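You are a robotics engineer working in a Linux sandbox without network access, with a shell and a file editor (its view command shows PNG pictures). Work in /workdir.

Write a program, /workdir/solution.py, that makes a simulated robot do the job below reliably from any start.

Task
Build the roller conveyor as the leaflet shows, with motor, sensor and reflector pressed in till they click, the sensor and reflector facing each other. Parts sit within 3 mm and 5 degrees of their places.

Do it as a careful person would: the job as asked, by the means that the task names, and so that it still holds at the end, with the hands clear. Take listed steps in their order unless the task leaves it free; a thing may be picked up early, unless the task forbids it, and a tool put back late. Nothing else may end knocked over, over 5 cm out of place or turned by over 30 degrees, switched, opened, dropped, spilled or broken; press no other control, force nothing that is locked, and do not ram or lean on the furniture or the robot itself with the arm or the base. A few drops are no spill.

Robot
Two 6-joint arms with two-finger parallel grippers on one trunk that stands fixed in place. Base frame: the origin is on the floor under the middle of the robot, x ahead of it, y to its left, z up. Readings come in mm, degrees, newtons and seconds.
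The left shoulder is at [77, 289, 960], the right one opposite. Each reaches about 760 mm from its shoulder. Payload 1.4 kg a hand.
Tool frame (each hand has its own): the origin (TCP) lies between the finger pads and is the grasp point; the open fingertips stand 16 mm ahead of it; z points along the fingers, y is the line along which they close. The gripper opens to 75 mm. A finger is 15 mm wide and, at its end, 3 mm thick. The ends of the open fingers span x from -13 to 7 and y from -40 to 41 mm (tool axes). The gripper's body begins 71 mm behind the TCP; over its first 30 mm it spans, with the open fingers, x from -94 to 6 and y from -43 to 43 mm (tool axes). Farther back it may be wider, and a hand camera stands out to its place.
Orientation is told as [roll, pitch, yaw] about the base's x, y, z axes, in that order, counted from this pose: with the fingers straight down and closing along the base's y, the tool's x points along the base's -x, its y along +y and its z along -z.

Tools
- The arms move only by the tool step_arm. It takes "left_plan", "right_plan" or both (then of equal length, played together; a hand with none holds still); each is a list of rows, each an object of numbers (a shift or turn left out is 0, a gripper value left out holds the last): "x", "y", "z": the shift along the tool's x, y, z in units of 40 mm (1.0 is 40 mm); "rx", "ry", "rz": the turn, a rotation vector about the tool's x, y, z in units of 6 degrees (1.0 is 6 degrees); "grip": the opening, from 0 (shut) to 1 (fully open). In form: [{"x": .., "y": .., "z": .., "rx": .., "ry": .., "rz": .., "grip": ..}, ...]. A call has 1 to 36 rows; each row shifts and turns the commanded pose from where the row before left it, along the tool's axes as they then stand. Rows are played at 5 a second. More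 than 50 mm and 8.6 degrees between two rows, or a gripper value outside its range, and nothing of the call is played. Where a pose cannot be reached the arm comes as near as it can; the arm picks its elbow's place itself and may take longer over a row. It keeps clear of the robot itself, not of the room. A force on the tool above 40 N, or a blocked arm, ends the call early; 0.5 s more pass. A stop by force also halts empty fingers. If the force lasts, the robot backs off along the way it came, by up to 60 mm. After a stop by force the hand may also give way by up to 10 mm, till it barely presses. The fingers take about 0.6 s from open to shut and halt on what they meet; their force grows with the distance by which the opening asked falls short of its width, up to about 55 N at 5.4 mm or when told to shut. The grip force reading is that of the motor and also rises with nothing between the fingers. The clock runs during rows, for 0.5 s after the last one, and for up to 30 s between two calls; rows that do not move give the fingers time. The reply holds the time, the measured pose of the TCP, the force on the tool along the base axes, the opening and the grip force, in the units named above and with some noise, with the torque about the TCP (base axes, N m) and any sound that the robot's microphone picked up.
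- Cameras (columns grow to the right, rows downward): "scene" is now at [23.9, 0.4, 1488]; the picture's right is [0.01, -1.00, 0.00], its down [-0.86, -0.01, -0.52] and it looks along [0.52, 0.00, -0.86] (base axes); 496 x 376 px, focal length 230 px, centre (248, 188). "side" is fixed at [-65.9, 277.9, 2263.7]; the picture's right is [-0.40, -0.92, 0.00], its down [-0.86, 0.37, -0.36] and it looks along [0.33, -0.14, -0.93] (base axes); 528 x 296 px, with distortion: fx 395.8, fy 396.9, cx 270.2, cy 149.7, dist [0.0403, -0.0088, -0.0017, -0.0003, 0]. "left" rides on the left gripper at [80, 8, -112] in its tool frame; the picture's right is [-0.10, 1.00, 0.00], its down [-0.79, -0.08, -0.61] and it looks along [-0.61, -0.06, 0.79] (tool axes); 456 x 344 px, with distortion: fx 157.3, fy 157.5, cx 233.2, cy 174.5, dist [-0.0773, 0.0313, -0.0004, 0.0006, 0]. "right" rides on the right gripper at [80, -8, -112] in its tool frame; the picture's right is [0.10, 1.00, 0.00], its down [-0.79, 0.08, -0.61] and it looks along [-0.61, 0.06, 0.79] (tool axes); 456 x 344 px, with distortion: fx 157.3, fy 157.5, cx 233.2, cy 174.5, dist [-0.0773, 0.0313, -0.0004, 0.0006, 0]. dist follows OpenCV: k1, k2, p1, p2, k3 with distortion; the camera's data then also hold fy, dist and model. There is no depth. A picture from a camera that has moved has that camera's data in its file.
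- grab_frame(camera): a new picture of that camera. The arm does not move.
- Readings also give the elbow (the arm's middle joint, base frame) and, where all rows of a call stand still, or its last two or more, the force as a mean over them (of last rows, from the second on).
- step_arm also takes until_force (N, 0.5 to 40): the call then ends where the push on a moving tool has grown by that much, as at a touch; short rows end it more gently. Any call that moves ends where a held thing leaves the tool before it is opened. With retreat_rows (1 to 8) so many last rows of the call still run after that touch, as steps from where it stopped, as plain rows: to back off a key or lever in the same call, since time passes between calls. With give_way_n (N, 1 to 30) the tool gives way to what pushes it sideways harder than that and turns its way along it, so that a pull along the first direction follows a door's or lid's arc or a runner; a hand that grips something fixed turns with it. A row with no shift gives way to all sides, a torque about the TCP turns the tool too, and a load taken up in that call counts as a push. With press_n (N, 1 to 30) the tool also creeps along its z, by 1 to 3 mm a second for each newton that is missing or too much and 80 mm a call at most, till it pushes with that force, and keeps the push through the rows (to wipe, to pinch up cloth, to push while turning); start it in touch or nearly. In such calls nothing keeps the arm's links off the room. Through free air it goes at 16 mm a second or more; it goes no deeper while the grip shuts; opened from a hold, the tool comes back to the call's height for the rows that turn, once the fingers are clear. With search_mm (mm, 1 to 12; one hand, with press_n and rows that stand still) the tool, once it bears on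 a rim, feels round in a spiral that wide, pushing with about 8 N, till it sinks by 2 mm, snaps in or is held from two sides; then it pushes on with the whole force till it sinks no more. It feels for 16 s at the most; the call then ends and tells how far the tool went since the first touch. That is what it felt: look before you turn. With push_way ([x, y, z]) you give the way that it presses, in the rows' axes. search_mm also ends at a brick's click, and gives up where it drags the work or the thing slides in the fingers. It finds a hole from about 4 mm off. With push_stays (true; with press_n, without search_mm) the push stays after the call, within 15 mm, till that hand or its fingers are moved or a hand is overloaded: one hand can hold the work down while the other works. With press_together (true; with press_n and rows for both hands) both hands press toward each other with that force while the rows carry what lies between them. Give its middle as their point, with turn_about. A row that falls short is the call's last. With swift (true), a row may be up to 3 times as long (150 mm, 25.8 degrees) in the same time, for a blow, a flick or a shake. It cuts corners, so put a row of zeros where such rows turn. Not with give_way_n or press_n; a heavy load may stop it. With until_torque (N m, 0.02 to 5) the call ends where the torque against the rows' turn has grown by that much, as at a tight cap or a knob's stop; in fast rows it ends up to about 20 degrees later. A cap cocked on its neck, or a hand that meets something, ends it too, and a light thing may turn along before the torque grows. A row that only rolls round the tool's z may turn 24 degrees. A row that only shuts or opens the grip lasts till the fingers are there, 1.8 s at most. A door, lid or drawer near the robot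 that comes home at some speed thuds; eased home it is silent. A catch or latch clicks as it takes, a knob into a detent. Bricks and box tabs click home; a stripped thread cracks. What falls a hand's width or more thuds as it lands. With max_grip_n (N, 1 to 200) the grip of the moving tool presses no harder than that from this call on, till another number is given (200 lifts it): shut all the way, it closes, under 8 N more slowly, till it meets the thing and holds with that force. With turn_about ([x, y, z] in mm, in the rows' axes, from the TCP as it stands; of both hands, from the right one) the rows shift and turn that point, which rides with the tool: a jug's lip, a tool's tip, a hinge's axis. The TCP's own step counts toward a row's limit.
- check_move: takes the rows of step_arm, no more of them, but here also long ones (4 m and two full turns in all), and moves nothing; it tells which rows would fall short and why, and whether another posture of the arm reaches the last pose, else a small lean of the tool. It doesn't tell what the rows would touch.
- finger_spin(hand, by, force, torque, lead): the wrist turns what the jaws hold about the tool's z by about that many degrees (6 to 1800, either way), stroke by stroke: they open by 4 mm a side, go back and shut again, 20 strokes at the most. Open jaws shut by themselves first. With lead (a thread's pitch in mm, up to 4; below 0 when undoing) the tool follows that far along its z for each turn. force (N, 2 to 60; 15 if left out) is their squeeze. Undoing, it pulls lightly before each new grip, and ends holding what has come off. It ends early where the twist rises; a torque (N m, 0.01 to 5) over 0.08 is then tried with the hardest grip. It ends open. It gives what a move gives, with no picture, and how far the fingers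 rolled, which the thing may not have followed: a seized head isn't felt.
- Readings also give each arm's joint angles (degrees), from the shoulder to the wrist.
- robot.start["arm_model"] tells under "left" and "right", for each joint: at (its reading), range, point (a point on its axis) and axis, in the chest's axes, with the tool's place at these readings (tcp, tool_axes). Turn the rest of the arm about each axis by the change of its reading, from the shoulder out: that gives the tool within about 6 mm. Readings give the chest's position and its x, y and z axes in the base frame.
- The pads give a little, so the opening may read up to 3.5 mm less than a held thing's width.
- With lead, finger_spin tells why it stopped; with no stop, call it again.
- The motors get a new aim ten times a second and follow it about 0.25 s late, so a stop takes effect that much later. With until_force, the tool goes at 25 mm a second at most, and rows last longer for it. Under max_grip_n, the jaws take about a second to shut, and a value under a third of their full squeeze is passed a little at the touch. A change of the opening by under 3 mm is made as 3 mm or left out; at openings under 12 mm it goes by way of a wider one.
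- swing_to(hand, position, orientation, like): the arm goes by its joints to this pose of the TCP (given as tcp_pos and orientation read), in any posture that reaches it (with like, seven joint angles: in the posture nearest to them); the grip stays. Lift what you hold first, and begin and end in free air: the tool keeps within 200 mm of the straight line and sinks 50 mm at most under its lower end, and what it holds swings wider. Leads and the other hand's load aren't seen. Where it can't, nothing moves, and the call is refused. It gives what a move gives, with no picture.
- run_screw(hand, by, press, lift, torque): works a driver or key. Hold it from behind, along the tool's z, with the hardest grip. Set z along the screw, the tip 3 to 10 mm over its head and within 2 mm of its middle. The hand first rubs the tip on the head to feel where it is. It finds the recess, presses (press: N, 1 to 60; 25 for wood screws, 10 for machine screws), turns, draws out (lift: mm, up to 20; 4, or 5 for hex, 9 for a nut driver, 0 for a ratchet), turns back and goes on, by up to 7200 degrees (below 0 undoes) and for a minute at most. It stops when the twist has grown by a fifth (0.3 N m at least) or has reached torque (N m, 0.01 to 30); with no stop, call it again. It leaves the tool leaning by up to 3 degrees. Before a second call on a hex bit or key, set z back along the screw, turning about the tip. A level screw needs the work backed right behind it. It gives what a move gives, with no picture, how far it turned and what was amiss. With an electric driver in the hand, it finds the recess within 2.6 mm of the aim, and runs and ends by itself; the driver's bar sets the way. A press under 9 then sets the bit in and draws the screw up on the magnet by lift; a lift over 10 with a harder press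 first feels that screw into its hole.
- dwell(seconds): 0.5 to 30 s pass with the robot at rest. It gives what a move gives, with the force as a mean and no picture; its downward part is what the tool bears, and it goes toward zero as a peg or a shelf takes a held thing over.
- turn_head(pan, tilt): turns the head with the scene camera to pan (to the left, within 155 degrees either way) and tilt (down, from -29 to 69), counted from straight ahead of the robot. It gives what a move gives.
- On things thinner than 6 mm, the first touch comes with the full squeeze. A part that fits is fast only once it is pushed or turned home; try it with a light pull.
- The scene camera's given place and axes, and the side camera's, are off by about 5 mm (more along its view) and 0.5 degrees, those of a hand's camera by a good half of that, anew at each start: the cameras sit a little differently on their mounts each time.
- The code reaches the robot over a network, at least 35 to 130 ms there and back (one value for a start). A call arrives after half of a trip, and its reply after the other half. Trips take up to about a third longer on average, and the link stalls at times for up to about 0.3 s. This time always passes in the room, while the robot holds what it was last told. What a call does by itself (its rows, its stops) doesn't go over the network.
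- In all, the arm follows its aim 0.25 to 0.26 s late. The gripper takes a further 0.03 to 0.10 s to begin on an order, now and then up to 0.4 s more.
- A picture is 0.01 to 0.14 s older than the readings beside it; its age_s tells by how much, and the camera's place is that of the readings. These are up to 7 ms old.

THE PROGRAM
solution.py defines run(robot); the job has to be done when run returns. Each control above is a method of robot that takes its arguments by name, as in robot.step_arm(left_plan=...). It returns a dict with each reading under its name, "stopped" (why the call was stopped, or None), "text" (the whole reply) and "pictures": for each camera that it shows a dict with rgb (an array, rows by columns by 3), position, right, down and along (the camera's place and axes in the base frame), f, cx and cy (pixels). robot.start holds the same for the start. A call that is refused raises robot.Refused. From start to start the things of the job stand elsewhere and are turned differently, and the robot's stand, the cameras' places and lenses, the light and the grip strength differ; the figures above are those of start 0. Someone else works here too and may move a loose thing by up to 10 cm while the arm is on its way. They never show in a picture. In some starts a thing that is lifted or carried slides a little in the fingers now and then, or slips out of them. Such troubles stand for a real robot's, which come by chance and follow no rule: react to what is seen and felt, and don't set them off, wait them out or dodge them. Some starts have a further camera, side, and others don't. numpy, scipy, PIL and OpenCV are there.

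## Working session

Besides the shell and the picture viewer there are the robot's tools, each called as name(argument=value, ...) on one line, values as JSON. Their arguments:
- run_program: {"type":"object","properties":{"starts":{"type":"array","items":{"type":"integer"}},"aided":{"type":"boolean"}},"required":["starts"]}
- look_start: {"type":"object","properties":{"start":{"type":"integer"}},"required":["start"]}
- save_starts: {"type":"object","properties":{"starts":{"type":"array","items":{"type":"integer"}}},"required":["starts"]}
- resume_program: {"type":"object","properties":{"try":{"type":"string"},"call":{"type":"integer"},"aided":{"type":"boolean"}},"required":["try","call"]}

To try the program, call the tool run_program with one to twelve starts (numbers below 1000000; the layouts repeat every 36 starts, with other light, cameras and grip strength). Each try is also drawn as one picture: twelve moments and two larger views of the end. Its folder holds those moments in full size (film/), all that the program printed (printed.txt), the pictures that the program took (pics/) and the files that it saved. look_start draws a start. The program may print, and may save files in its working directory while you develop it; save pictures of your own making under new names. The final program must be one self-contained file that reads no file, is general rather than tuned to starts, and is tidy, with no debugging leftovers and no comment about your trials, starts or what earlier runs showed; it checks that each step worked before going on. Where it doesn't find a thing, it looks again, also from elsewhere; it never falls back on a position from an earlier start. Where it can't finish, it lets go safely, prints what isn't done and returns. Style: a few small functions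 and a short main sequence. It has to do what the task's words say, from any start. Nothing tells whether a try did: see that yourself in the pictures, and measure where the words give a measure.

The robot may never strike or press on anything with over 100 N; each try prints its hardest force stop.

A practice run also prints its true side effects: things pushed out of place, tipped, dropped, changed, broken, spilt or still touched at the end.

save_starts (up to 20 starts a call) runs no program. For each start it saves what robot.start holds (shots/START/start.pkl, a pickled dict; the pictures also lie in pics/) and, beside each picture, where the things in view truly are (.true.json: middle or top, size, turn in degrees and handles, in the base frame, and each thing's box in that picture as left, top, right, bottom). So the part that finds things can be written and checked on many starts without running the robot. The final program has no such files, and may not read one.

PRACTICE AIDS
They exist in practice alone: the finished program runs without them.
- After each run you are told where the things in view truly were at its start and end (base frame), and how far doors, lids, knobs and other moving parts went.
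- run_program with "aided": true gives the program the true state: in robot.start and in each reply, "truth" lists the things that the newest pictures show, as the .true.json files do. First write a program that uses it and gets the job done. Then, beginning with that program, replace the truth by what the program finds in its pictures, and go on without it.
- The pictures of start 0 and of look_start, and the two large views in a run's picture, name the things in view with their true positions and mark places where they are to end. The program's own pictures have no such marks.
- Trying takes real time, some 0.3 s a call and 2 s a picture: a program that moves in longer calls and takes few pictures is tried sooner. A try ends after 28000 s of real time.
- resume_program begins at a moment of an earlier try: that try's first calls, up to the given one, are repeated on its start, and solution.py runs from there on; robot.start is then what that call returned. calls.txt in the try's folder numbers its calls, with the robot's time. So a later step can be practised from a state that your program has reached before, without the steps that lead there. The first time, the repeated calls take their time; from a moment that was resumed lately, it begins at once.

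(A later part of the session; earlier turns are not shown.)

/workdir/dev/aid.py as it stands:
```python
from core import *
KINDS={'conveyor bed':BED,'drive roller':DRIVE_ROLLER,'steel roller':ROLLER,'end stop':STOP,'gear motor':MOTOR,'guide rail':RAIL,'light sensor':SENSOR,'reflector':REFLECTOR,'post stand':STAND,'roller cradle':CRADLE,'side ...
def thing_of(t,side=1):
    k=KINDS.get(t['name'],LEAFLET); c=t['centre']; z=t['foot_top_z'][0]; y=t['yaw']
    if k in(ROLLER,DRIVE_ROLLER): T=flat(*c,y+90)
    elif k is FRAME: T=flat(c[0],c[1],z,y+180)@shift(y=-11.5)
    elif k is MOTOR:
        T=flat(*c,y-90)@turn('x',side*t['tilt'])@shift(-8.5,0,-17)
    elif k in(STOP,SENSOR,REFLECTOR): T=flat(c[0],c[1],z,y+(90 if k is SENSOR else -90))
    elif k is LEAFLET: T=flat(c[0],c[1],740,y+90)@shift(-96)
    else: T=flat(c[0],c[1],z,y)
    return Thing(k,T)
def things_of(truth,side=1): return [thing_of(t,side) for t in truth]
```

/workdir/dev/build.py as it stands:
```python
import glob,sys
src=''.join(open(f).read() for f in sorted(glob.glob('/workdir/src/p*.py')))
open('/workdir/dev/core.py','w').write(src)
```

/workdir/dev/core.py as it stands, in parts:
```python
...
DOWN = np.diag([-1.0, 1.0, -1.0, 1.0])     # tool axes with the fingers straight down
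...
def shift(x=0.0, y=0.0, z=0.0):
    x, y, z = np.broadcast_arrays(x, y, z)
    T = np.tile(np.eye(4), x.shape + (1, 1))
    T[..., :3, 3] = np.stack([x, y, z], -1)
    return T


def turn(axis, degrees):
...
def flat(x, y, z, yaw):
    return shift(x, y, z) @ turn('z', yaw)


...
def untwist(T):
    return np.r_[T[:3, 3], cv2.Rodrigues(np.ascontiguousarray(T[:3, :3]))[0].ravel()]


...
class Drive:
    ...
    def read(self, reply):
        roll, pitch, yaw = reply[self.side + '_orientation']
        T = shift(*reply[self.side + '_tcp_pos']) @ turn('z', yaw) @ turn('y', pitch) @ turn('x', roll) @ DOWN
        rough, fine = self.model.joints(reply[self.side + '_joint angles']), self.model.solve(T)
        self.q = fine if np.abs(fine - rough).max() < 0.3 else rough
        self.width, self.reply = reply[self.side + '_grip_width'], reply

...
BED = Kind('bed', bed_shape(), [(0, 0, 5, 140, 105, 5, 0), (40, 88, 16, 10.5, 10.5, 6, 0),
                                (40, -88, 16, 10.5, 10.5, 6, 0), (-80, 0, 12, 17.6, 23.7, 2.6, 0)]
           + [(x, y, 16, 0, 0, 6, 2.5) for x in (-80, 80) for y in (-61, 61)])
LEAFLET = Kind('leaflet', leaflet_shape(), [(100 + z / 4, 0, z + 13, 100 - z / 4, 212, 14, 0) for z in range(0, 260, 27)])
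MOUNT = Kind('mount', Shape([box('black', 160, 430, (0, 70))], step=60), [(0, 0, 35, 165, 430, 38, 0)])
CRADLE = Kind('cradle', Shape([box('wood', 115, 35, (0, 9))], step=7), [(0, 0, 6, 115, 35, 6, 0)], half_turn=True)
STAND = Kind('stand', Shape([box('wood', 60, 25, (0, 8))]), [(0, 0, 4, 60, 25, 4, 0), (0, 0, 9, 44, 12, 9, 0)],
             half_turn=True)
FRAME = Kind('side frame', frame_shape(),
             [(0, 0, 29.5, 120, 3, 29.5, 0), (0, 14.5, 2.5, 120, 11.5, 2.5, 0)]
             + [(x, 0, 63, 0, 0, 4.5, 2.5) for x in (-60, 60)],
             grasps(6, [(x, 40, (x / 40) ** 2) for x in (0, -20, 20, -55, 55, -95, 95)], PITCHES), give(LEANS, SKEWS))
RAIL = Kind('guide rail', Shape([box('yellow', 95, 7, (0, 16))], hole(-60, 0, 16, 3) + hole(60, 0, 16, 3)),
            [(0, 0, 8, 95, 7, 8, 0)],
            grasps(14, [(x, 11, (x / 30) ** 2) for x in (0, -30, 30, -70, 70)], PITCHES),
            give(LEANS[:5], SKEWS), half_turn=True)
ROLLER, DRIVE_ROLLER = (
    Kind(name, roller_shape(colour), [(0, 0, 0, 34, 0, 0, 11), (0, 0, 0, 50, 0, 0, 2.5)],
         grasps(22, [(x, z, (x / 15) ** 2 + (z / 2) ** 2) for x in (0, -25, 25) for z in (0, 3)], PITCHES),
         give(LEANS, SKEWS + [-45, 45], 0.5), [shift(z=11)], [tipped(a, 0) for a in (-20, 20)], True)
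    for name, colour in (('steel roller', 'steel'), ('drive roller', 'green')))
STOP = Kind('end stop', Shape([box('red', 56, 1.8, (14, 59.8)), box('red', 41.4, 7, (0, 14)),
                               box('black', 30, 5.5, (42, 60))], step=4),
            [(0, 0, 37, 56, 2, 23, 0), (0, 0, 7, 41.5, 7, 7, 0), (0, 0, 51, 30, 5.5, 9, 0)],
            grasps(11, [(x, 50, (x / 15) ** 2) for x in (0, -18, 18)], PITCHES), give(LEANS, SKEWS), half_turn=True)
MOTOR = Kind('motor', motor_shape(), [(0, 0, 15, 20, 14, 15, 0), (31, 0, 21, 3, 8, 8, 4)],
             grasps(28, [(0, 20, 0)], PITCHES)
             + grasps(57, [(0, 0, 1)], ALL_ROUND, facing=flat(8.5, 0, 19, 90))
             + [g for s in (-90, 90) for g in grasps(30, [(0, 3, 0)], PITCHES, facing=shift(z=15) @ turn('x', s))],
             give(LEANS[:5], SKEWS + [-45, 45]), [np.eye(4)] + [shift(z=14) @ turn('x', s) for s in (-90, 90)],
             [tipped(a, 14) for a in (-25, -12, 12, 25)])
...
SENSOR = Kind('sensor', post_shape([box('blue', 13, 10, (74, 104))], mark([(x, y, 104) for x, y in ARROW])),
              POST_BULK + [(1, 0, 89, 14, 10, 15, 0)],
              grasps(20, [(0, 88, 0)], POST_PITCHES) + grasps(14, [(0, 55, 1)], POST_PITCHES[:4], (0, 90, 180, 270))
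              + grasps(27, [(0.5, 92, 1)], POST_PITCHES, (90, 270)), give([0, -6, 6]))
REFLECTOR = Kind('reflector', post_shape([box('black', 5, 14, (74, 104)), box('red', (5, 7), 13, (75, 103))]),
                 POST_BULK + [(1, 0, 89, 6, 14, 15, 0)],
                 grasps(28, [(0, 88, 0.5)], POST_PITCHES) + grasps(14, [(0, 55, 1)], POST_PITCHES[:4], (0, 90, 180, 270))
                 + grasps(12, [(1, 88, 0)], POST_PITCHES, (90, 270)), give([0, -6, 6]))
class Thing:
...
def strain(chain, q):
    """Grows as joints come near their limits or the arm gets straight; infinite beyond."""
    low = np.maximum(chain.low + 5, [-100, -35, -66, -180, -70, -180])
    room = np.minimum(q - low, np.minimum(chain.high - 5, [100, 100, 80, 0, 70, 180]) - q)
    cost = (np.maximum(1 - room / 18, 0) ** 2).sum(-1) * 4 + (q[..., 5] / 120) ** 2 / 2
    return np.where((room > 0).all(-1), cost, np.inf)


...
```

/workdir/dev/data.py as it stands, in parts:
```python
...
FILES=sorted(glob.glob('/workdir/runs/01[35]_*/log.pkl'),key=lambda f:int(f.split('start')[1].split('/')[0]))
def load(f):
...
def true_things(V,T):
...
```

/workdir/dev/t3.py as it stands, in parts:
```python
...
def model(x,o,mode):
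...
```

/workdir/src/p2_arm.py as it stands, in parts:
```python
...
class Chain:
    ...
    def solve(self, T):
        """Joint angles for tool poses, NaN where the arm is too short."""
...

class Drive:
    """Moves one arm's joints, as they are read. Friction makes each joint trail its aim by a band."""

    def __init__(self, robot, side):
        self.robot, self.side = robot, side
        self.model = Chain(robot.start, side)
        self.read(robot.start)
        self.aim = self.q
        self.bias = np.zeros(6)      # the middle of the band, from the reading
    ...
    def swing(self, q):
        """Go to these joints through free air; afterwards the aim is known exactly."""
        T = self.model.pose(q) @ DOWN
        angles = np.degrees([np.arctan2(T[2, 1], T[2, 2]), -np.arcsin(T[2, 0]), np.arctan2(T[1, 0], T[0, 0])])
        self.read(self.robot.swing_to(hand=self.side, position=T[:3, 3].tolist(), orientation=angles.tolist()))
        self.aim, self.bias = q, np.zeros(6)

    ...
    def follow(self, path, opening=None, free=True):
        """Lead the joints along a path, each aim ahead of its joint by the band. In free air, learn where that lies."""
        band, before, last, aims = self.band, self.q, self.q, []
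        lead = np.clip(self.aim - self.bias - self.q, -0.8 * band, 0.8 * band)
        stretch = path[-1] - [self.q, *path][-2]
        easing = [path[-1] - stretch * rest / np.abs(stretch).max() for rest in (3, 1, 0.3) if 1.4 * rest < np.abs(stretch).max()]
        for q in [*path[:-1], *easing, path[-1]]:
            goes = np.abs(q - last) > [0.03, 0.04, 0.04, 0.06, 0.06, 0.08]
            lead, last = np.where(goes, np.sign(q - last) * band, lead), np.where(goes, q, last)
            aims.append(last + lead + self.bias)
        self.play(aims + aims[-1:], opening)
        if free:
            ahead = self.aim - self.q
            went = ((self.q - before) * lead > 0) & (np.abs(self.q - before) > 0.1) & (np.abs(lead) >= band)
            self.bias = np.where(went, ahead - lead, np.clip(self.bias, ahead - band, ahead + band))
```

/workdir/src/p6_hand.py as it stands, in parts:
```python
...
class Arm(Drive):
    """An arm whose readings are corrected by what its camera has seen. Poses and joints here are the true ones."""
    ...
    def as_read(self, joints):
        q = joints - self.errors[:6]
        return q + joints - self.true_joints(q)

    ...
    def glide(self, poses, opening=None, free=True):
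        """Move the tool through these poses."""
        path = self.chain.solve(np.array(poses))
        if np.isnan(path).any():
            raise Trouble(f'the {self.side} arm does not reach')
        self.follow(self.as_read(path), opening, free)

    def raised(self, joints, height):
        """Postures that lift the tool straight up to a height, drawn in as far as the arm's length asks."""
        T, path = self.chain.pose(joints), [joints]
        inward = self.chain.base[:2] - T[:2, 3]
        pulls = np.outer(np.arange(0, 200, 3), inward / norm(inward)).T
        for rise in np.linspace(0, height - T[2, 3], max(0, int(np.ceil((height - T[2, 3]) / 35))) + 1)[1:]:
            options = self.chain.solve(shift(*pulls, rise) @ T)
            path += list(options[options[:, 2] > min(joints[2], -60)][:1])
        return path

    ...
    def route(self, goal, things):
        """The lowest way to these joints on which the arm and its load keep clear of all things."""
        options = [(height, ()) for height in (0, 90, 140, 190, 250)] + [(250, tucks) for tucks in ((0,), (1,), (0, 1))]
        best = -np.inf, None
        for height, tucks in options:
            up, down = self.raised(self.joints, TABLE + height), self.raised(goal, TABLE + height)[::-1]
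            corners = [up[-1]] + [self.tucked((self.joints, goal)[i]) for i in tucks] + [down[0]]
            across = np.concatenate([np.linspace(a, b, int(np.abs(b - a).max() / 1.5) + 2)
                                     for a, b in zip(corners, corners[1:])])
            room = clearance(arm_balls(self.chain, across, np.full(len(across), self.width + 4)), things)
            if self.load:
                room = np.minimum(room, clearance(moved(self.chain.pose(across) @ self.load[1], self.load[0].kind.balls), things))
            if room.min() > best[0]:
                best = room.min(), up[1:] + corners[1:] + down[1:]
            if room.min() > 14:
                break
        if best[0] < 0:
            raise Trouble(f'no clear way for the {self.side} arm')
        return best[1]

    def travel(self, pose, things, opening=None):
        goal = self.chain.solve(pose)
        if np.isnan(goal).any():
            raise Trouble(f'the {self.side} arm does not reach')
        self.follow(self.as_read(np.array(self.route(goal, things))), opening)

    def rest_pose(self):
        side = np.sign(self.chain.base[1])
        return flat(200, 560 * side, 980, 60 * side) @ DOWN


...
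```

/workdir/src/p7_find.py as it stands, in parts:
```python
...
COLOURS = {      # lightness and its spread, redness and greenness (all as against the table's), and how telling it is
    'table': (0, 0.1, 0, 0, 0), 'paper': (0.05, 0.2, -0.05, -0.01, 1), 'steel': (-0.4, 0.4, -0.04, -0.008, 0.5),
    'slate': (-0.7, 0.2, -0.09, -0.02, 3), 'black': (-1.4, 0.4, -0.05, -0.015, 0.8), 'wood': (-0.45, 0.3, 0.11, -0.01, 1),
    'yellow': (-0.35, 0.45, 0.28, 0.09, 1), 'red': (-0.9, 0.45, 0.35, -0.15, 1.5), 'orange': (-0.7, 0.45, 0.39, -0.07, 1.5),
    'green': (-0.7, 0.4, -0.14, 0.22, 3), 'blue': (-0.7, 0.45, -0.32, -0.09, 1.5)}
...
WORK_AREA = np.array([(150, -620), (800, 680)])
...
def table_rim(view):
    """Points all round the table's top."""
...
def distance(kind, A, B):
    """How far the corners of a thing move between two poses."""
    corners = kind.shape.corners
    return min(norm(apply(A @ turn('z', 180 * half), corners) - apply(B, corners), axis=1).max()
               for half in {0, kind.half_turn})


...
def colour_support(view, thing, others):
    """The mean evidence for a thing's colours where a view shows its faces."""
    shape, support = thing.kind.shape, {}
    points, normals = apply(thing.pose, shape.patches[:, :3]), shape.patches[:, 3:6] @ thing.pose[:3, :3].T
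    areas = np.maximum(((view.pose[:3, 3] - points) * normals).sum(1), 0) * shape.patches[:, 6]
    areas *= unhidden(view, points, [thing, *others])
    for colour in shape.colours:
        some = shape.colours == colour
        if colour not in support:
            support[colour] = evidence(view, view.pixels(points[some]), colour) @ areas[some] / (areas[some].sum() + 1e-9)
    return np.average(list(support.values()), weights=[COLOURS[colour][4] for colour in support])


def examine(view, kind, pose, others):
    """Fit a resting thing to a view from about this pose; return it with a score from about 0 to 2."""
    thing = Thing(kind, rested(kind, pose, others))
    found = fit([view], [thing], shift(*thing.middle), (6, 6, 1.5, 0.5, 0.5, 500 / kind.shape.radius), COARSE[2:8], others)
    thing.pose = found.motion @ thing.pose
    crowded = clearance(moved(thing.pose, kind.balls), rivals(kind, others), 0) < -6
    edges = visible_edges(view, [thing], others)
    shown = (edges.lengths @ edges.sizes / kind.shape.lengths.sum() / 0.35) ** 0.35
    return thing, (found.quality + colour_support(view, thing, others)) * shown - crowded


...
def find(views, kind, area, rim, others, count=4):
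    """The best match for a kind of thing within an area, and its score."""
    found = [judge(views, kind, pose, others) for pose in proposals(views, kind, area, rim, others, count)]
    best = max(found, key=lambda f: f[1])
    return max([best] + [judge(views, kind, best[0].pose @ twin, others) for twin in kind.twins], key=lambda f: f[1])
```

```bash
cd /workdir/dev; export OMP_NUM_THREADS=1 OPENBLAS_NUM_THREADS=1
python - <<'E'
p='/workdir/src/p7_find.py'; s=open(p).read()
s=s.replace("    return np.average(list(support.values()), weights=[COLOURS[colour][4] for colour in support])\n",
"    return np.average([0, *support.values()], weights=[0.7] + [COLOURS[colour][4] for colour in support])\n")
s=s.replace("(edges.lengths @ edges.sizes / kind.shape.lengths.sum() / 0.35) ** 0.35","(edges.lengths @ edges.sizes / kind.shape.lengths.sum() / 0.45) ** 0.5")
s=s.replace("(found.quality + colour_support(view, thing, others)) * shown","(found.quality + 0.7 * colour_support(view, thing, others)) * shown")
open(p,'w').write(s)
E
python build.py
cat > d3.py <<'E'
from data import *
ORD=[BED,LEAFLET,RAIL,RAIL,CRADLE,STAND,DRIVE_ROLLER,STOP,SENSOR,REFLECTOR,FRAME,FRAME,MOTOR]+[ROLLER]*4
mode=sys.argv[1]
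for f in [FILES[int(i)] for i in sys.argv[2:]] or FILES:
    V,T,arms=load(f); th=true_things(V,T); t0=time.time()
    rim=table_rim(V[0]); U=[v for v in V if v.tag in(('scene',) if mode=='s' else('scene','survey'))]; known=[]; txt=[]; todo=list(ORD)
    for thr in(.75,.6,-5):
      failed=set()
      for k in list(todo):
        if k in failed: continue
        g,s=find(U,k,WORK_AREA,rim,known); C=[t for t in th if t.kind is k]
        if s<thr: failed.add(k); continue
        known.append(g); todo.remove(k)
        D=min(distance(k,g.pose,t.pose) for t in C); far=min(norm(g.middle-t.middle) for t in C)>k.shape.radius*.7
        txt.append(f'{k.name[:3]} {s*100:.0f}'+(f'/{D:.0f}' if D>22 else '')+('!!!' if far else ''))
    t1=time.time()-t0
    print(f[18:-8],' '.join(txt),f'{t1:.0f}s false',[int(100*find(U,k,WORK_AREA,rim,known)[1]) for k in(FRAME,ROLLER,MOTOR,REFLECTOR)],flush=True)
E
python d3.py m 0 1 2 3 4 5 6 > /tmp/a & python d3.py m 7 8 9 10 11 12 13; wait; cat /tmp/a
```

```text
start21 bed 129 lea 88/23 gui 138 gui 92 cra 130 sta 118 dri 77 end 114 sen 103 ref 100 sid 92 mot 104 sid 67 ste 58 ste 52 ste 51 ste 35 21s false [33, 27, 52, 33]
start23 bed 111 lea 94 gui 125 gui 122 cra 132 sta 119 dri 78 end 114 sen 107 ref 111 sid 82 sid 87 mot 53/254!!! ste 60 ste 52 ste 46 ste 23/101!!! 23s false [27, 37, 44, 33]
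start24 bed 132 lea 96 gui 134 gui 130 cra 128 sta 117 dri 76 end 101 sen 101 ref 99 sid 80 sid 75 mot 47/364!!! ste 51 ste 56 ste 44 ste 30/28 26s false [29, 27, 99, 26]
start27 bed 120 lea 86/37 gui 104 gui 115/42 cra 130 sta 119 end 116 sen 87/29 ref 102 sid 108 sid 94 mot 103 dri 62 ste 52 ste 50 ste 54 ste 47 19s false [41, 41, 46, 41]
start31 bed 124 lea 91/27 gui 120 gui 119 cra 123 sta 115 end 92 sen 107 ref 104 sid 91 sid 96 mot 95 dri 63 ste 57 ste 51 ste 48 ste 48 19s false [34, 34, 48, 28]
start32 bed 126 lea 86 gui 136 gui 109 cra 119 sta 118 dri 80 end 120 sen 103 ref 99 sid 95 sid 78/247 mot 100 ste 54 ste 49 ste 47 ste 44 19s false [33, 46, 57, 35]
start35 bed 127 lea 86 gui 128 gui 107 cra 130 sta 121 dri 83 end 111 sen 105 ref 112 sid 88 sid 93 mot 52/204!!! ste 56 ste 54 ste 50 ste 36/153!!! 24s false [40, 28, 99, 40]
start0 bed 122 lea 93 gui 127 gui 112 cra 122 sta 118 end 100 sen 108 ref 107 sid 87/218 dri 46/318!!! sid 80 mot 52/328!!! ste 46 ste 48/441!!! ste 41 ste 30/251!!! 29s false [36, 34, 94, 25]
start1 bed 125 lea 88 gui 121 gui 112 cra 112 sta 125 dri 76 end 103 sen 106 ref 104 sid 92 mot 96 sid 54 ste 53 ste 52 ste 49 ste 36 21s false [33, 30, 57, 47]
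start4 bed 111 lea 82 gui 125 gui 99 cra 108 sta 112 end 111 sen 99 ref 103 sid 90 sid 85 mot 98 dri 69 ste 54 ste 44 ste 42 ste 41 20s false [35, 28, 58, 32]
start7 bed 117 lea 85/28 gui 122 gui 119 cra 136 sta 119 end 111 sen 104 ref 80 sid 88 mot 101 dri 64 sid 67 ste 51 ste 47 ste 47 ste 47 20s false [33, 22, 50, 60]
start13 bed 101 lea 96 gui 127 gui 116 cra 135 sta 122 dri 79 end 120 sen 107 ref 93 sid 108 mot 99 sid 72 ste 60 ste 59 ste 55 ste 53 21s false [26, 32, 59, 34]
start14 bed 126 lea 90 gui 130 gui 128 cra 134 sta 124 dri 77 end 110 sen 109 ref 113 sid 92 sid 86 mot 57/454!!! ste 56 ste 52 ste 51 ste 24/79!!! 25s false [43, 30, 105, 45]
start17 bed 119 lea 85 gui 125 gui 118 cra 113 sta 109 end 106 sen 97 ref 88 sid 101 sid 85 dri 70 mot 48/295!!! ste 50 ste 45 ste 43 ste 28/139!!! 24s false [34, 22, 84, 36]
```

```bash
cd /workdir/dev; export OMP_NUM_THREADS=1 OPENBLAS_NUM_THREADS=1
python - <<'E'
p='/workdir/src/p7_find.py'; s=open(p).read()
s=s.replace("(edges.lengths @ edges.sizes / kind.shape.lengths.sum() / 0.45) ** 0.5","np.sqrt(edges.lengths @ edges.sizes / (kind.shape.lengths @ np.where(kind.shape.smooth, 0.1, 0.45)))")
open(p,'w').write(s)
E
python build.py; sed -i 's/for thr in(.75,.6,-5)/for thr in(.75,.62,.5,-5)/' d3.py
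python d3.py m 0 1 2 3 4 5 6 > /tmp/a & python d3.py m 7 8 9 10 11 12 13; wait; cat /tmp/a
```

```text
start21 bed 134 lea 88/23 gui 138 gui 92 cra 130 sta 118 dri 136 end 114 sen 103 ref 100 sid 95 mot 113 ste 104 ste 92 ste 90 sid 69 ste 62 19s false [34, 48, 56, 33]
start23 bed 116 lea 94 gui 125 gui 122 cra 132 sta 119 dri 138 end 114 sen 107 ref 111 sid 84 sid 89 ste 106 ste 92 ste 82 ste 82 mot 50/260!!! 24s false [28, 66, 51, 33]
start24 bed 138 lea 96 gui 134 gui 130 cra 128 sta 117 dri 135 end 101 sen 101 ref 99 sid 82 sid 77 ste 91 ste 87 ste 99 ste 79 mot 108 19s false [33, 49, 47, 26]
start27 bed 126 lea 86/37 gui 104 gui 115/42 cra 130 sta 119 dri 111 end 116 sen 87/29 ref 102 sid 111 sid 96 mot 112 ste 93 ste 89 ste 96 ste 84 17s false [42, 74, 50, 41]
start31 bed 129 lea 91/27 gui 120 gui 119 cra 123 sta 115 dri 112 end 92 sen 107 ref 104 sid 93 sid 98 mot 104 ste 102 ste 90 ste 85 ste 85 15s false [35, 61, 52, 28]
start32 bed 132 lea 86 gui 136 gui 109 cra 119 sta 118 dri 143 end 120 sen 103 ref 99 sid 97 sid 80/247 mot 109 ste 95 ste 88 ste 83 ste 78 15s false [34, 82, 62, 35]
start35 bed 133 lea 86 gui 128 gui 107 cra 130 sta 121 dri 147 end 111 sen 105 ref 112 sid 90 sid 96 ste 100 ste 95 ste 89 ste 85 mot 108 17s false [41, 63, 56, 33]
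start0 bed 127 lea 93 gui 127 gui 112 cra 122 sta 118 dri 82/318!!! end 100 sen 108 ref 107 sid 89/218 sid 82 ste 82 ste 90 ste 86/441!!! mot 103 ste 72 20s false [47, 60, 52, 25]
start1 bed 131 lea 88 gui 121 gui 112 cra 112 sta 125 dri 134 end 103 sen 106 ref 104 sid 95 mot 105 ste 95 ste 93 sid 56 ste 87 ste 65 20s false [34, 54, 62, 47]
start4 bed 116 lea 82 gui 125 gui 99 cra 108 sta 112 dri 122 end 111 sen 99 ref 103 sid 92 sid 87 mot 107 ste 96 ste 79 ste 75 ste 73 17s false [36, 50, 63, 32]
start7 bed 122 lea 85/28 gui 122 gui 119 cra 136 sta 119 dri 113 end 111 sen 104 ref 80 sid 90 mot 110 ste 90 ste 83 ste 83 ste 83 sid 68 19s false [34, 40, 55, 60]
start13 bed 105 lea 96 gui 127 gui 116 cra 135 sta 122 dri 140 end 120 sen 107 ref 93 sid 110 mot 108 ste 106 ste 105 ste 98 ste 94 sid 74 18s false [26, 56, 64, 34]
start14 bed 132 lea 90 gui 130 gui 128 cra 134 sta 124 dri 138 end 110 sen 109 ref 113 sid 95 sid 88 ste 100 ste 92 ste 90 ste 84 mot 115 18s false [44, 54, 55, 33]
start17 bed 124 lea 85 gui 125 gui 118 cra 113 sta 109 dri 125 end 106 sen 97 ref 88 sid 103 sid 87 ste 88 ste 79 ste 79 ste 69 mot 53/150!!! 21s false [40, 52, 92, 35]
```

```bash
cd /workdir/dev; export OMP_NUM_THREADS=1 OPENBLAS_NUM_THREADS=1
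python - <<'E'
p='/workdir/src/p7_find.py'; s=open(p).read()
s=s.replace("    return np.average([0, *support.values()], weights=[0.7] + [COLOURS[colour][4] for colour in support])\n",
"    return np.average([0.35, *support.values()], weights=[0.7] + [COLOURS[colour][4] for colour in support]) - 0.35\n")
s=s.replace("(found.quality + 0.7 * colour_support(view, thing, others)) * shown","(found.quality + colour_support(view, thing, others)) * shown")
open(p,'w').write(s)

p='/workdir/src/p2_arm.py'; s=open(p).read()
s=s.replace('''class Drive:''','''def paced(path, top=8.0):
    """Joint vectors along a path, one a row, that gather speed and lose it gently."""
    path = np.array(path)
    way = np.r_[0, np.cumsum(np.abs(np.diff(path, axis=0) * [1, 1, 1, 1.3, 1.3, 0.9]).max(1) + 1e-9)]
    steps = [0.5]
    while 2 * sum(steps) < way[-1]:
        steps.append(min(steps[-1] + 1.3, top))
    marks = np.cumsum(steps + steps[::-1] if way[-1] > 0.6 else [1])
    return list(np.array([np.interp(marks * way[-1] / marks[-1], way, joint) for joint in path.T]).T)


class Drive:''')
s=s.replace('''        stretch = path[-1] - [self.q, *path][-2]
        easing = [path[-1] - stretch * rest / np.abs(stretch).max() for rest in (3, 1, 0.3) if 1.4 * rest < np.abs(stretch).max()]
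        for q in [*path[:-1], *easing, path[-1]]:
''','''        for q in path:
''')
open(p,'w').write(s)

p='/workdir/src/p6_hand.py'; s=open(p).read()
s=s.replace("self.follow(self.as_read(path), opening, free)","self.follow(self.as_read(np.array(paced([self.joints, *path], 3))), opening, free)")
s=s.replace("best = room.min(), up[1:] + corners[1:] + down[1:]","best = room.min(), paced(up, 5) + paced(corners) + paced(down, 5)")
s=s.replace("if room.min() > 14:","if room.min() > 35:")
s=s.replace('''    def raised(''','''    def nudge(self, goal, point):
        """Bring the tool near a pose, as judged at a point, with those joints that are worth their scatter."""
        error = untwist(shift(*-point) @ goal @ inv(self.pose) @ shift(*point))
        scale = np.array([1, 1, 0.5, 60, 60, 80])
        levers, error = (self.chain.levers(self.joints, point) * scale).T * np.pi / 180, error * scale
        lead, options = (self.aim - self.bias - self.q) / self.band, []
        for used in itertools.product((0, 1), repeat=6):
            step = np.linalg.lstsq(levers * used, error, rcond=None)[0]
            scatter = np.where(lead * np.sign(step) > 0.9, 0.06, 0.14) * used
            options.append((norm(levers @ step - error) ** 2 + norm(levers * scatter) ** 2, step))
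        step = min(options, key=lambda option: option[0])[1]
        self.follow(paced([self.q, self.q + step], 3))
        return step

    def raised(''')
open(p,'w').write(s)
E
python build.py
cat > ../solution.py <<'E'
import os; os.environ['OMP_NUM_THREADS']=os.environ['OPENBLAS_NUM_THREADS']='1'
import sys; sys.path.insert(0,'/workdir/dev')
from aid import *
import pickle,time
def run(robot):
    arms=[Arm(robot,h) for h in('left','right')]; rng=np.random.default_rng(1); L=[]; th=[Thing(MOUNT,shift(0,0,820))]
    for a in arms: a.swing(a.model.solve(a.rest_pose()))
    for a in arms:
        for i in range(9):
            while 1:
                T=flat(rng.uniform(300,470),rng.uniform(-50,150),900,rng.uniform(-90,90))@turn('y',rng.uniform(-30,10))@DOWN
                if strain(a.chain,a.chain.solve(T))<1: break
            a.travel(shift(z=40)@T,th)
            for dz in(25,14,7,3,0,0,0,0):
                G=shift(z=dz)@T; p=G[:3,3]-[0,0,40]; q0,lead,b0=a.q,(a.aim-a.bias-a.q)/a.band,a.bias
                e0=untwist(shift(*-p)@G@inv(a.pose)@shift(*p))
                st=a.nudge(G,p); e=untwist(shift(*-p)@G@inv(a.pose)@shift(*p))
                L.append(dict(h=a.side,i=i,dz=dz,e0=e0,e=e,step=st,got=a.q-q0,lead=lead,bias=b0,t=a.reply['time_s'],q=a.q,aim=a.aim))
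        a.travel(a.rest_pose(),th)
    pickle.dump(L,open('log.pkl','wb'))
E
```

```text
(no output)
```

run_program(starts=[0,9], aided=true)

```text
start 0: the program ran to its end; ended at 281 s after 166 calls; force stops 0; side effects: none; picture: runs/016_start0/film.png
truly, at the start (base frame, mm): conveyor bed middle [445.0, -1.0, 752.0], turned -85.0 degrees; side frame middle [452.0, 310.0, 775.0], turned -82.0 degrees; guide rail middle [287.0, 340.0, 748.0], turned 55.0 degrees; side frame middle [644.0, 374.0, 775.0], turned 116.0 degrees; guide rail middle [385.0, 346.0, 748.0], turned -90.0 degrees; drive roller middle [475.0, -486.0, 751.0], turned 98.0 degrees; steel roller middle [258.0, -290.0, 751.0], turned -180.0 degrees; steel roller middle [286.0, -128.0, 751.0], turned 167.0 degrees; steel roller middle [373.0, -249.0, 759.0], turned -90.0 degrees; steel roller middle [571.0, -265.0, 751.0], turned 166.0 degrees; end stop middle [385.0, -441.0, 770.0], turned -96.0 degrees; gear motor middle [641.0, -377.0, 754.0], turned -37.0 degrees; light sensor middle [493.0, -261.0, 800.0], turned -83.0 degrees; reflector middle [500.0, -325.0, 800.0], turned -83.0 degrees; roller cradle middle [373.0, -292.0, 746.0], turned -90.0 degrees; post stand middle [496.0, -293.0, 749.0], turned -83.0 degrees
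truly, at the end (base frame, mm): conveyor bed middle [445.0, -1.0, 752.0], turned -85.0 degrees; side frame middle [452.0, 310.0, 775.0], turned -82.0 degrees; guide rail middle [287.0, 340.0, 748.0], turned 55.0 degrees; side frame middle [644.0, 374.0, 775.0], turned 116.0 degrees; guide rail middle [385.0, 346.0, 748.0], turned -90.0 degrees; drive roller middle [475.0, -486.0, 751.0], turned 98.0 degrees; steel roller middle [258.0, -290.0, 751.0], turned -180.0 degrees; steel roller middle [286.0, -128.0, 751.0], turned 167.0 degrees; steel roller middle [373.0, -249.0, 759.0], turned -90.0 degrees; steel roller middle [571.0, -265.0, 751.0], turned 166.0 degrees; end stop middle [385.0, -441.0, 770.0], turned -96.0 degrees; gear motor middle [641.0, -377.0, 754.0], turned -37.0 degrees; light sensor middle [493.0, -261.0, 800.0], turned -83.0 degrees; reflector middle [500.0, -325.0, 800.0], turned -83.0 degrees; roller cradle middle [373.0, -292.0, 746.0], turned -90.0 degrees

start 9: the program ran to its end; ended at 274 s after 166 calls; force stops 0; side effects: none; picture: runs/016_start9/film.png
truly, at the start (base frame, mm): conveyor bed middle [405.0, 108.0, 752.0], turned -82.0 degrees; side frame middle [442.0, 400.0, 775.0], turned -73.0 degrees; guide rail middle [292.0, 435.0, 748.0], turned 112.0 degrees; side frame middle [559.0, 485.0, 775.0], turned -80.0 degrees; guide rail middle [197.0, 319.0, 748.0], turned 90.0 degrees; drive roller middle [215.0, -258.0, 751.0], turned 165.0 degrees; steel roller middle [239.0, 10.0, 751.0], turned 5.0 degrees; steel roller middle [345.0, -140.0, 759.0], turned -98.0 degrees; steel roller middle [555.0, -408.0, 751.0], turned 19.0 degrees; steel roller middle [333.0, -227.0, 759.0], turned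 -98.0 degrees; end stop middle [456.0, -301.0, 770.0], turned -76.0 degrees; gear motor middle [629.0, -187.0, 754.0], turned -68.0 degrees; light sensor middle [489.0, -111.0, 800.0], turned -88.0 degrees; reflector middle [491.0, -176.0, 800.0], turned -88.0 degrees; roller cradle middle [333.0, -226.0, 746.0], turned -98.0 degrees; conveyor leaflet middle [683.0, 101.0, 873.0], turned -84.0 degrees
truly, at the end (base frame, mm): conveyor bed middle [405.0, 108.0, 752.0], turned -82.0 degrees; side frame middle [442.0, 400.0, 775.0], turned -73.0 degrees; guide rail middle [292.0, 435.0, 748.0], turned 112.0 degrees; side frame middle [559.0, 485.0, 775.0], turned -80.0 degrees; guide rail middle [197.0, 319.0, 748.0], turned 90.0 degrees; drive roller middle [215.0, -258.0, 751.0], turned 165.0 degrees; steel roller middle [239.0, 10.0, 751.0], turned 5.0 degrees; steel roller middle [345.0, -140.0, 759.0], turned -98.0 degrees; steel roller middle [555.0, -408.0, 751.0], turned 19.0 degrees; steel roller middle [333.0, -227.0, 759.0], turned -98.0 degrees; end stop middle [456.0, -301.0, 770.0], turned -76.0 degrees; gear motor middle [629.0, -187.0, 754.0], turned -68.0 degrees; light sensor middle [489.0, -111.0, 800.0], turned -88.0 degrees; reflector middle [491.0, -176.0, 800.0], turned -88.0 degrees; roller cradle middle [333.0, -226.0, 746.0], turned -98.0 degrees
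```

```bash
cd /workdir/dev; export OMP_NUM_THREADS=1 OPENBLAS_NUM_THREADS=1
cat > n1.py <<'E'
import pickle,glob,sys,numpy as np
np.set_printoptions(precision=2,suppress=True,linewidth=170)
L=[l for f in glob.glob(f'/workdir/runs/{sys.argv[1]}_*/log.pkl') for l in pickle.load(open(f,'rb'))]
e=np.array([l['e'] for l in L]).reshape(-1,8,6); h=np.hypot(e[...,0],e[...,1])
print('lateral median',np.median(h,0),'p90',np.percentile(h,90,0)); print('z',np.median(abs(e[...,2]),0),'deg',np.degrees(np.median(np.linalg.norm(e[...,3:],axis=2),0)),'best of last 4',np.percentile(h[:,4:].min(1),[50,90,100]))
S,G,D=(np.array([l[k] for l in L]) for k in('step','got','lead'))
for j in range(6):
    s,g,d=S[:,j],G[:,j],D[:,j]; err=(g-s)*np.sign(s); o=f'J{j+1} frozen {np.abs(g[abs(s)<1e-6]).mean():.3f}'
    for nm,m in(('cont',d*np.sign(s)>.9),('rev',d*np.sign(s)<=.9)):
        for lo,hi in((.05,.3),(.3,1),(1,9)):
            k=m&(abs(s)>lo)&(abs(s)<=hi)
            if k.sum()>2: o+=f' | {nm}{lo}: n{k.sum()} {err[k].mean():+.2f}±{err[k].std():.2f}'
    print(o)
for l in L[:16]: print(l['dz'],l['step'],l['got']-l['step'],l['e'][:3],round(l['t'],1))
E
python n1.py 016
```

```text
lateral median [1.76 0.86 0.85 0.86 0.85 0.65 0.64 0.52] p90 [2.91 1.82 2.53 1.61 1.27 1.12 1.21 1.04]
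z [2.38 0.83 1.06 0.87 1.12 0.53 0.5  0.37] deg [0.42 0.34 0.35 0.39 0.46 0.46 0.46 0.43] best of last 4 [0.44 0.7  0.86]
J1 frozen 0.038 | cont0.05: n10 +0.06±0.07
J2 frozen 0.059 | cont0.05: n29 -0.05±0.20 | cont0.3: n46 +0.04±0.21 | rev0.05: n9 -0.05±0.09 | rev0.3: n27 -0.06±0.28 | rev1: n6 -0.16±0.14
J3 frozen 0.079 | cont0.05: n14 +0.23±0.32 | cont0.3: n37 -0.04±0.31 | cont1: n84 +0.06±0.45 | rev1: n29 -0.49±0.43
J4 frozen 0.099 | cont0.05: n39 +0.01±0.18 | cont0.3: n39 -0.05±0.29 | cont1: n100 +0.04±0.36 | rev0.05: n5 -0.11±0.04 | rev1: n26 -0.28±0.37
J5 frozen 0.045 | cont0.05: n54 +0.01±0.16 | cont0.3: n9 -0.05±0.15 | rev0.05: n29 -0.08±0.10 | rev0.3: n11 +0.10±0.43
J6 frozen 0.051 | cont0.05: n59 +0.04±0.16 | cont0.3: n10 +0.04±0.19 | rev0.05: n44 -0.05±0.14 | rev0.3: n11 -0.15±0.11
25 [ 0.    0.28  2.62 -3.32  0.35  0.09] [ 0.    0.61 -0.83  0.34 -0.09  0.13] [-1.07  1.4   0.34] 10.9
14 [ 0.   -0.    2.44 -2.28  0.09  0.  ] [ 0.01 -0.09  0.29 -0.35 -0.09 -0.01] [0.03 0.3  0.64] 12.4
7 [ 0.   -0.    1.45 -1.58  0.06  0.  ] [-0.05  0.07 -0.3   0.13  0.18  0.1 ] [-0.92  0.38 -0.86] 14.0
3 [ 0.   -0.    1.11 -1.1   0.   -0.21] [-0.01 -0.02  0.17  0.07  0.06 -0.12] [ 0.83 -1.28  0.54] 15.6
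0 [ 0.   -0.    0.56 -0.92  0.    0.  ] [ 0.06  0.02 -0.13  0.16 -0.04 -0.04] [-0.32 -0.62 -0.46] 17.2
0 [ 0.    0.    0.    0.   -0.18  0.  ] [-0.1  -0.07  0.34 -0.47  0.12  0.05] [-0.09  0.41  0.54] 18.2
0 [0. 0. 0. 0. 0. 0.] [ 0.    0.    0.02 -0.02  0.    0.  ] [-0.09  0.41  0.64] 19.2
0 [0. 0. 0. 0. 0. 0.] [-0.    0.07 -0.11  0.11 -0.02 -0.08] [0.06 0.38 0.64] 20.1
25 [ 0.    0.7   2.64 -3.   -0.07 -0.32] [-0.02 -0.15 -0.01  0.23  0.09 -0.15] [ 0.89 -0.95 -0.98] 27.8
14 [ 0.    0.65  1.91 -2.62  0.    0.23] [-0.02  0.15 -0.16 -0.13  0.02 -0.1 ] [-1.03  0.53  0.13] 29.4
7 [ 0.    0.22  1.3  -1.38  0.    0.09] [-0.01 -0.1   0.34  0.11  0.02 -0.08] [ 2.05 -1.47  0.94] 31.0
3 [ 0.    0.53 -0.   -0.69  0.    0.09] [ 0.02  0.02  0.   -0.25 -0.06  0.19] [-0.93  0.85  0.03] 32.3
0 [ 0.    0.52  0.    0.    0.   -0.22] [ 0.01 -0.06  0.03  0.01 -0.    0.11] [-0.14  0.14 -0.18] 33.2
0 [ 0.   0.   0.   0.   0.  -0.1] [ 0.02  0.01  0.01 -0.02 -0.02 -0.02] [-0.25  0.04 -0.08] 34.2
0 [0. 0. 0. 0. 0. 0.] [ 0.01 -0.01  0.02 -0.   -0.   -0.01] [-0.25 -0.06 -0.08] 35.2
0 [0. 0. 0. 0. 0. 0.] [ 0.01 -0.01  0.03 -0.03 -0.   -0.01] [-0.25 -0.16  0.02] 36.2
```

```bash
cd /workdir/dev; export OMP_NUM_THREADS=1 OPENBLAS_NUM_THREADS=1
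cat > n2.py <<'E'
import pickle,glob,sys,numpy as np
np.set_printoptions(precision=2,suppress=True,linewidth=190)
L=[l for f in glob.glob(f'/workdir/runs/{sys.argv[1]}_*/log.pkl') for l in pickle.load(open(f,'rb'))]
A=np.array([l['aim']-l['q'] for l in L]).reshape(-1,8,6); G=np.array([l['got'] for l in L]).reshape(-1,8,6); S=np.array([l['step'] for l in L]).reshape(-1,8,6)
for j in(1,2,3,4):
    print('J',j+1)
    for i in range(0,9): print('  ',' '.join(f'{a:+.2f}({s:+.1f},{g:+.2f})' for a,g,s in zip(A[i,:,j],G[i,:,j],S[i,:,j])))
    m=(abs(G[...,j])>.3)&(abs(S[...,j])>.2); X=np.where(m,A[...,j]*np.sign(G[...,j]),np.nan)[:,:5]
    print('  within-seq sd',np.sqrt(np.nanmean(np.nanvar(X,1,ddof=1))).round(2),'total',np.nanstd(X).round(2),'mean',np.nanmean(X).round(2),'lag1',np.nanstd(np.diff(X,axis=1)).round(2),'lag3',np.nanstd(X[:,3:]-X[:,:-3]).round(2))
E
python n2.py 016 2>/dev/null
```

```text
J 2
   +0.74(+0.3,+0.89) +0.60(-0.0,-0.09) +0.43(-0.0,+0.07) +0.46(-0.0,-0.02) +0.43(-0.0,+0.02) +0.51(+0.0,-0.07) +0.50(+0.0,+0.00) +0.42(+0.0,+0.07)
   +1.14(+0.7,+0.55) +0.98(+0.7,+0.81) +1.06(+0.2,+0.13) +1.03(+0.5,+0.55) +1.10(+0.5,+0.46) +0.87(+0.0,+0.01) +0.88(+0.0,-0.01) +0.89(+0.0,-0.01)
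   -0.99(+0.0,-0.07) +0.97(+0.8,+0.74) +1.12(+0.5,+0.37) +1.27(+0.4,+0.25) +1.00(+0.4,+0.67) -1.10(-0.2,-0.30) -0.93(+0.0,+0.05) -0.75(+0.0,-0.13)
   +1.72(+0.0,+0.07) +1.78(+0.8,+1.09) +1.43(-0.0,+0.10) +1.42(+0.0,+0.01) +1.43(-0.0,-0.01) +1.37(+0.0,+0.06) +1.34(+0.0,+0.04) +1.30(+0.0,+0.03)
   -0.40(-0.0,-0.03) +1.37(+1.1,+1.00) +1.05(+0.6,+0.94) +0.88(+0.0,-0.02) +0.89(-0.0,-0.03) +0.85(+0.0,+0.01) +0.84(+0.0,+0.01) +0.86(+0.0,-0.02)
   +0.98(+0.6,+0.74) +1.22(+0.5,+0.29) +1.19(+0.8,+0.78) +1.18(+0.3,+0.27) +1.35(+0.4,+0.23) +1.20(+0.2,+0.33) -0.69(-0.2,-0.27) -0.49(+0.0,-0.00)
   +1.18(-0.0,-0.03) +1.28(+0.7,+0.80) +1.29(+0.3,+0.25) +1.37(+0.2,+0.14) +1.44(+0.5,+0.47) +1.34(+0.1,+0.17) +1.17(+0.0,-0.06) +1.10(+0.0,+0.01)
   +1.48(+0.5,+0.46) +1.32(+0.6,+0.78) +1.14(+0.2,+0.39) +0.87(+0.0,+0.05) +0.95(+0.0,-0.07) +0.85(+0.0,+0.07) +0.79(+0.0,+0.07) +0.82(+0.0,-0.03)
   +0.88(+0.8,+1.05) +0.97(+0.5,+0.40) +0.96(+0.6,+0.62) +1.24(+0.3,-0.03) +1.10(+0.6,+0.74) +0.81(+0.0,+0.10) -0.82(-0.2,-0.21) -0.53(+0.0,-0.10)
  within-seq sd 0.16 total 0.26 mean 1.06 lag1 0.19 lag3 0.18
J 3
   +0.91(+2.6,+1.79) +0.62(+2.4,+2.72) +0.92(+1.5,+1.15) +0.76(+1.1,+1.28) +0.89(+0.6,+0.42) +0.41(+0.0,+0.34) +0.39(+0.0,+0.02) +0.50(+0.0,-0.11)
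   +0.58(+2.6,+2.63) +0.75(+1.9,+1.74) +0.41(+1.3,+1.64) +0.27(-0.0,+0.00) +0.23(+0.0,+0.03) +0.23(+0.0,+0.01) +0.21(+0.0,+0.02) +0.18(+0.0,+0.03)
   +0.63(+2.9,+2.42) +0.67(+2.1,+2.02) +0.73(+1.1,+1.09) +0.37(+0.7,+1.03) +0.27(-0.0,-0.04) +0.29(+0.0,-0.05) +0.32(+0.0,-0.09) +0.14(+0.1,+0.35)
   -0.44(+3.4,+2.54) -0.05(+1.8,+1.42) +0.27(+1.6,+1.25) +0.50(+1.1,+0.83) +0.31(+0.9,+1.10) +0.15(+0.0,+0.02) +0.16(+0.0,-0.01) +0.15(+0.0,+0.01)
   +0.45(+3.7,+4.02) +0.23(+1.3,+1.47) +0.46(+0.9,+0.71) +0.46(+0.9,+0.87) +0.46(+0.8,+0.77) +0.45(+0.1,+0.07) +0.30(+0.0,+0.02) +0.28(+0.0,+0.02)
   +0.39(+2.2,+1.59) +0.27(+2.5,+2.59) +0.30(+1.0,+0.95) +0.12(+0.7,+0.83) +0.04(+0.0,-0.06) -0.06(+0.0,+0.04) -0.25(+0.0,+0.19) -0.28(+0.0,+0.03)
   +0.60(+3.2,+2.51) +0.26(+2.2,+2.58) +0.32(+0.7,+0.69) +0.29(+0.7,+0.74) +0.21(-0.0,-0.06) +0.20(+0.0,-0.05) +0.11(+0.0,+0.05) +0.09(+0.0,+0.02)
   +0.11(+2.7,+2.75) +0.30(+1.8,+1.64) +0.43(+1.3,+1.19) +0.55(+0.9,+0.74) +0.47(+0.7,+0.81) +0.37(+0.0,-0.04) +0.32(+0.0,+0.01) +0.24(-0.0,+0.08)
   +0.84(+3.0,+2.70) +0.44(+2.1,+2.49) +0.54(+0.8,+0.65) +0.12(+0.8,+1.19) -0.03(+0.0,+0.01) +0.04(-0.0,-0.06) +0.04(+0.0,-0.05) +0.04(+0.0,-0.06)
  within-seq sd 0.32 total 0.43 mean 0.74 lag1 0.41 lag3 0.43
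J 4
   -0.95(-3.3,-2.98) -0.59(-2.3,-2.63) -0.72(-1.6,-1.45) -0.80(-1.1,-1.03) -0.96(-0.9,-0.76) -0.37(+0.0,-0.47) -0.35(+0.0,-0.02) -0.46(+0.0,+0.11)
   -0.81(-3.0,-2.77) -0.68(-2.6,-2.75) -0.79(-1.4,-1.27) -0.54(-0.7,-0.95) -0.42(+0.0,+0.01) -0.39(+0.0,-0.02) -0.39(+0.0,-0.00) -0.36(+0.0,-0.03)
   -0.93(-3.7,-3.45) -0.83(-2.4,-2.49) -1.00(-1.4,-1.25) -0.55(-1.0,-1.48) -0.73(-0.1,+0.08) -0.62(-0.1,-0.24) +0.69(+0.2,+0.13) +0.79(+0.0,-0.23)
   -0.05(-3.3,-2.50) -0.46(-2.2,-1.77) -0.66(-1.8,-1.58) -0.70(-1.1,-1.05) -0.51(-0.8,-0.97) -0.32(+0.0,-0.07) -0.24(+0.0,-0.08) -0.22(+0.0,-0.02)
   -0.64(-4.1,-4.25) -0.71(-2.2,-2.12) -0.83(-1.7,-1.59) -1.00(-1.1,-0.89) -0.90(-1.1,-1.25) -0.76(+0.0,-0.02) -0.73(+0.0,-0.02) -0.74(+0.0,+0.00)
   -0.61(-2.6,-2.07) -0.78(-3.0,-2.86) -0.66(-1.8,-1.88) -0.29(-0.8,-1.17) -0.26(+0.0,+0.10) -0.13(+0.0,-0.04) -0.10(+0.0,-0.03) -0.46(-0.2,-0.04)
   -0.91(-3.5,-2.95) -0.54(-2.6,-2.96) -0.58(-1.1,-1.07) -0.58(-0.9,-0.88) -0.66(-0.2,-0.13) -0.55(+0.0,+0.01) -0.50(+0.0,-0.03) -0.48(+0.0,-0.02)
   -0.44(-2.8,-2.58) -0.71(-2.7,-2.39) -0.61(-1.8,-1.90) -0.56(-0.9,-0.92) -0.65(-0.7,-0.64) -0.79(-0.2,-0.02) -0.51(-0.1,-0.39) +0.81(+0.2,+0.16)
   -1.22(-3.8,-3.36) -0.91(-3.0,-3.32) -0.78(-1.4,-1.53) -0.46(-0.8,-1.16) -0.48(-0.3,-0.31) -0.67(-0.1,+0.09) -0.65(+0.0,+0.10) -0.70(-0.1,-0.03)
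  within-seq sd 0.26 total 0.29 mean 0.76 lag1 0.33 lag3 0.37
J 5
   +0.89(+0.3,+0.26) +0.97(+0.1,+0.00) +0.78(+0.1,+0.25) +0.61(+0.0,+0.06) +0.65(+0.0,-0.04) -0.50(-0.2,-0.06) -0.38(+0.0,+0.00) -0.37(+0.0,-0.02)
   -0.63(-0.1,+0.02) -0.53(+0.0,+0.02) -0.54(+0.0,+0.02) -0.45(+0.0,-0.06) -0.45(+0.0,-0.00) -0.43(+0.0,-0.02) -0.42(+0.0,-0.00) -0.42(+0.0,-0.00)
   -0.55(+0.0,-0.13) +0.35(+0.3,+0.27) +0.22(+0.0,+0.01) +0.28(+0.0,-0.06) +0.17(+0.0,+0.06) +0.25(+0.0,-0.08) +0.21(+0.0,+0.02) +0.23(+0.0,-0.02)
   +0.73(+0.2,+0.17) +0.61(+0.0,+0.00) +0.59(+0.0,+0.02) +0.53(+0.0,+0.06) +0.54(+0.0,-0.01) +0.52(+0.0,+0.02) -0.52(-0.2,-0.08) -0.45(-0.1,-0.15)
   +0.62(+0.0,-0.02) +0.62(+0.0,-0.03) +0.51(+0.0,+0.09) +1.00(+0.2,-0.07) +1.16(+0.1,-0.02) +0.78(+0.0,+0.26) +0.78(+0.0,+0.00) +0.78(+0.0,+0.00)
   +0.63(+0.0,+0.14) +1.01(+0.1,+0.02) +0.79(+0.1,+0.30) +0.61(+0.0,+0.07) +0.61(+0.0,-0.00) -0.54(-0.2,-0.08) -0.64(-0.1,+0.03) -0.51(+0.0,-0.02)
   -0.82(-0.1,-0.18) -0.69(+0.0,-0.01) -0.69(+0.0,+0.01) -0.97(-0.2,-0.00) -0.73(-0.2,-0.43) -0.46(+0.0,-0.15) +0.67(+0.3,+0.10) +0.76(+0.1,+0.00)
   -0.73(-0.7,-0.91) +0.43(+0.2,+0.14) +0.38(+0.0,-0.06) +0.28(+0.0,+0.04) +0.22(+0.0,+0.05) +0.22(+0.0,+0.00) +0.29(+0.0,-0.06) +0.28(+0.0,+0.01)
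   -0.85(-0.4,-0.47) -0.71(+0.0,-0.02) +0.43(+0.3,+0.12) +0.55(+0.1,+0.01) +0.64(+0.1,+0.01) +0.78(+0.1,-0.04) +0.53(+0.0,+0.14) -0.49(-0.2,-0.07)
  within-seq sd 0.09 total 0.16 mean 0.69 lag1 0.11 lag3 nan
```

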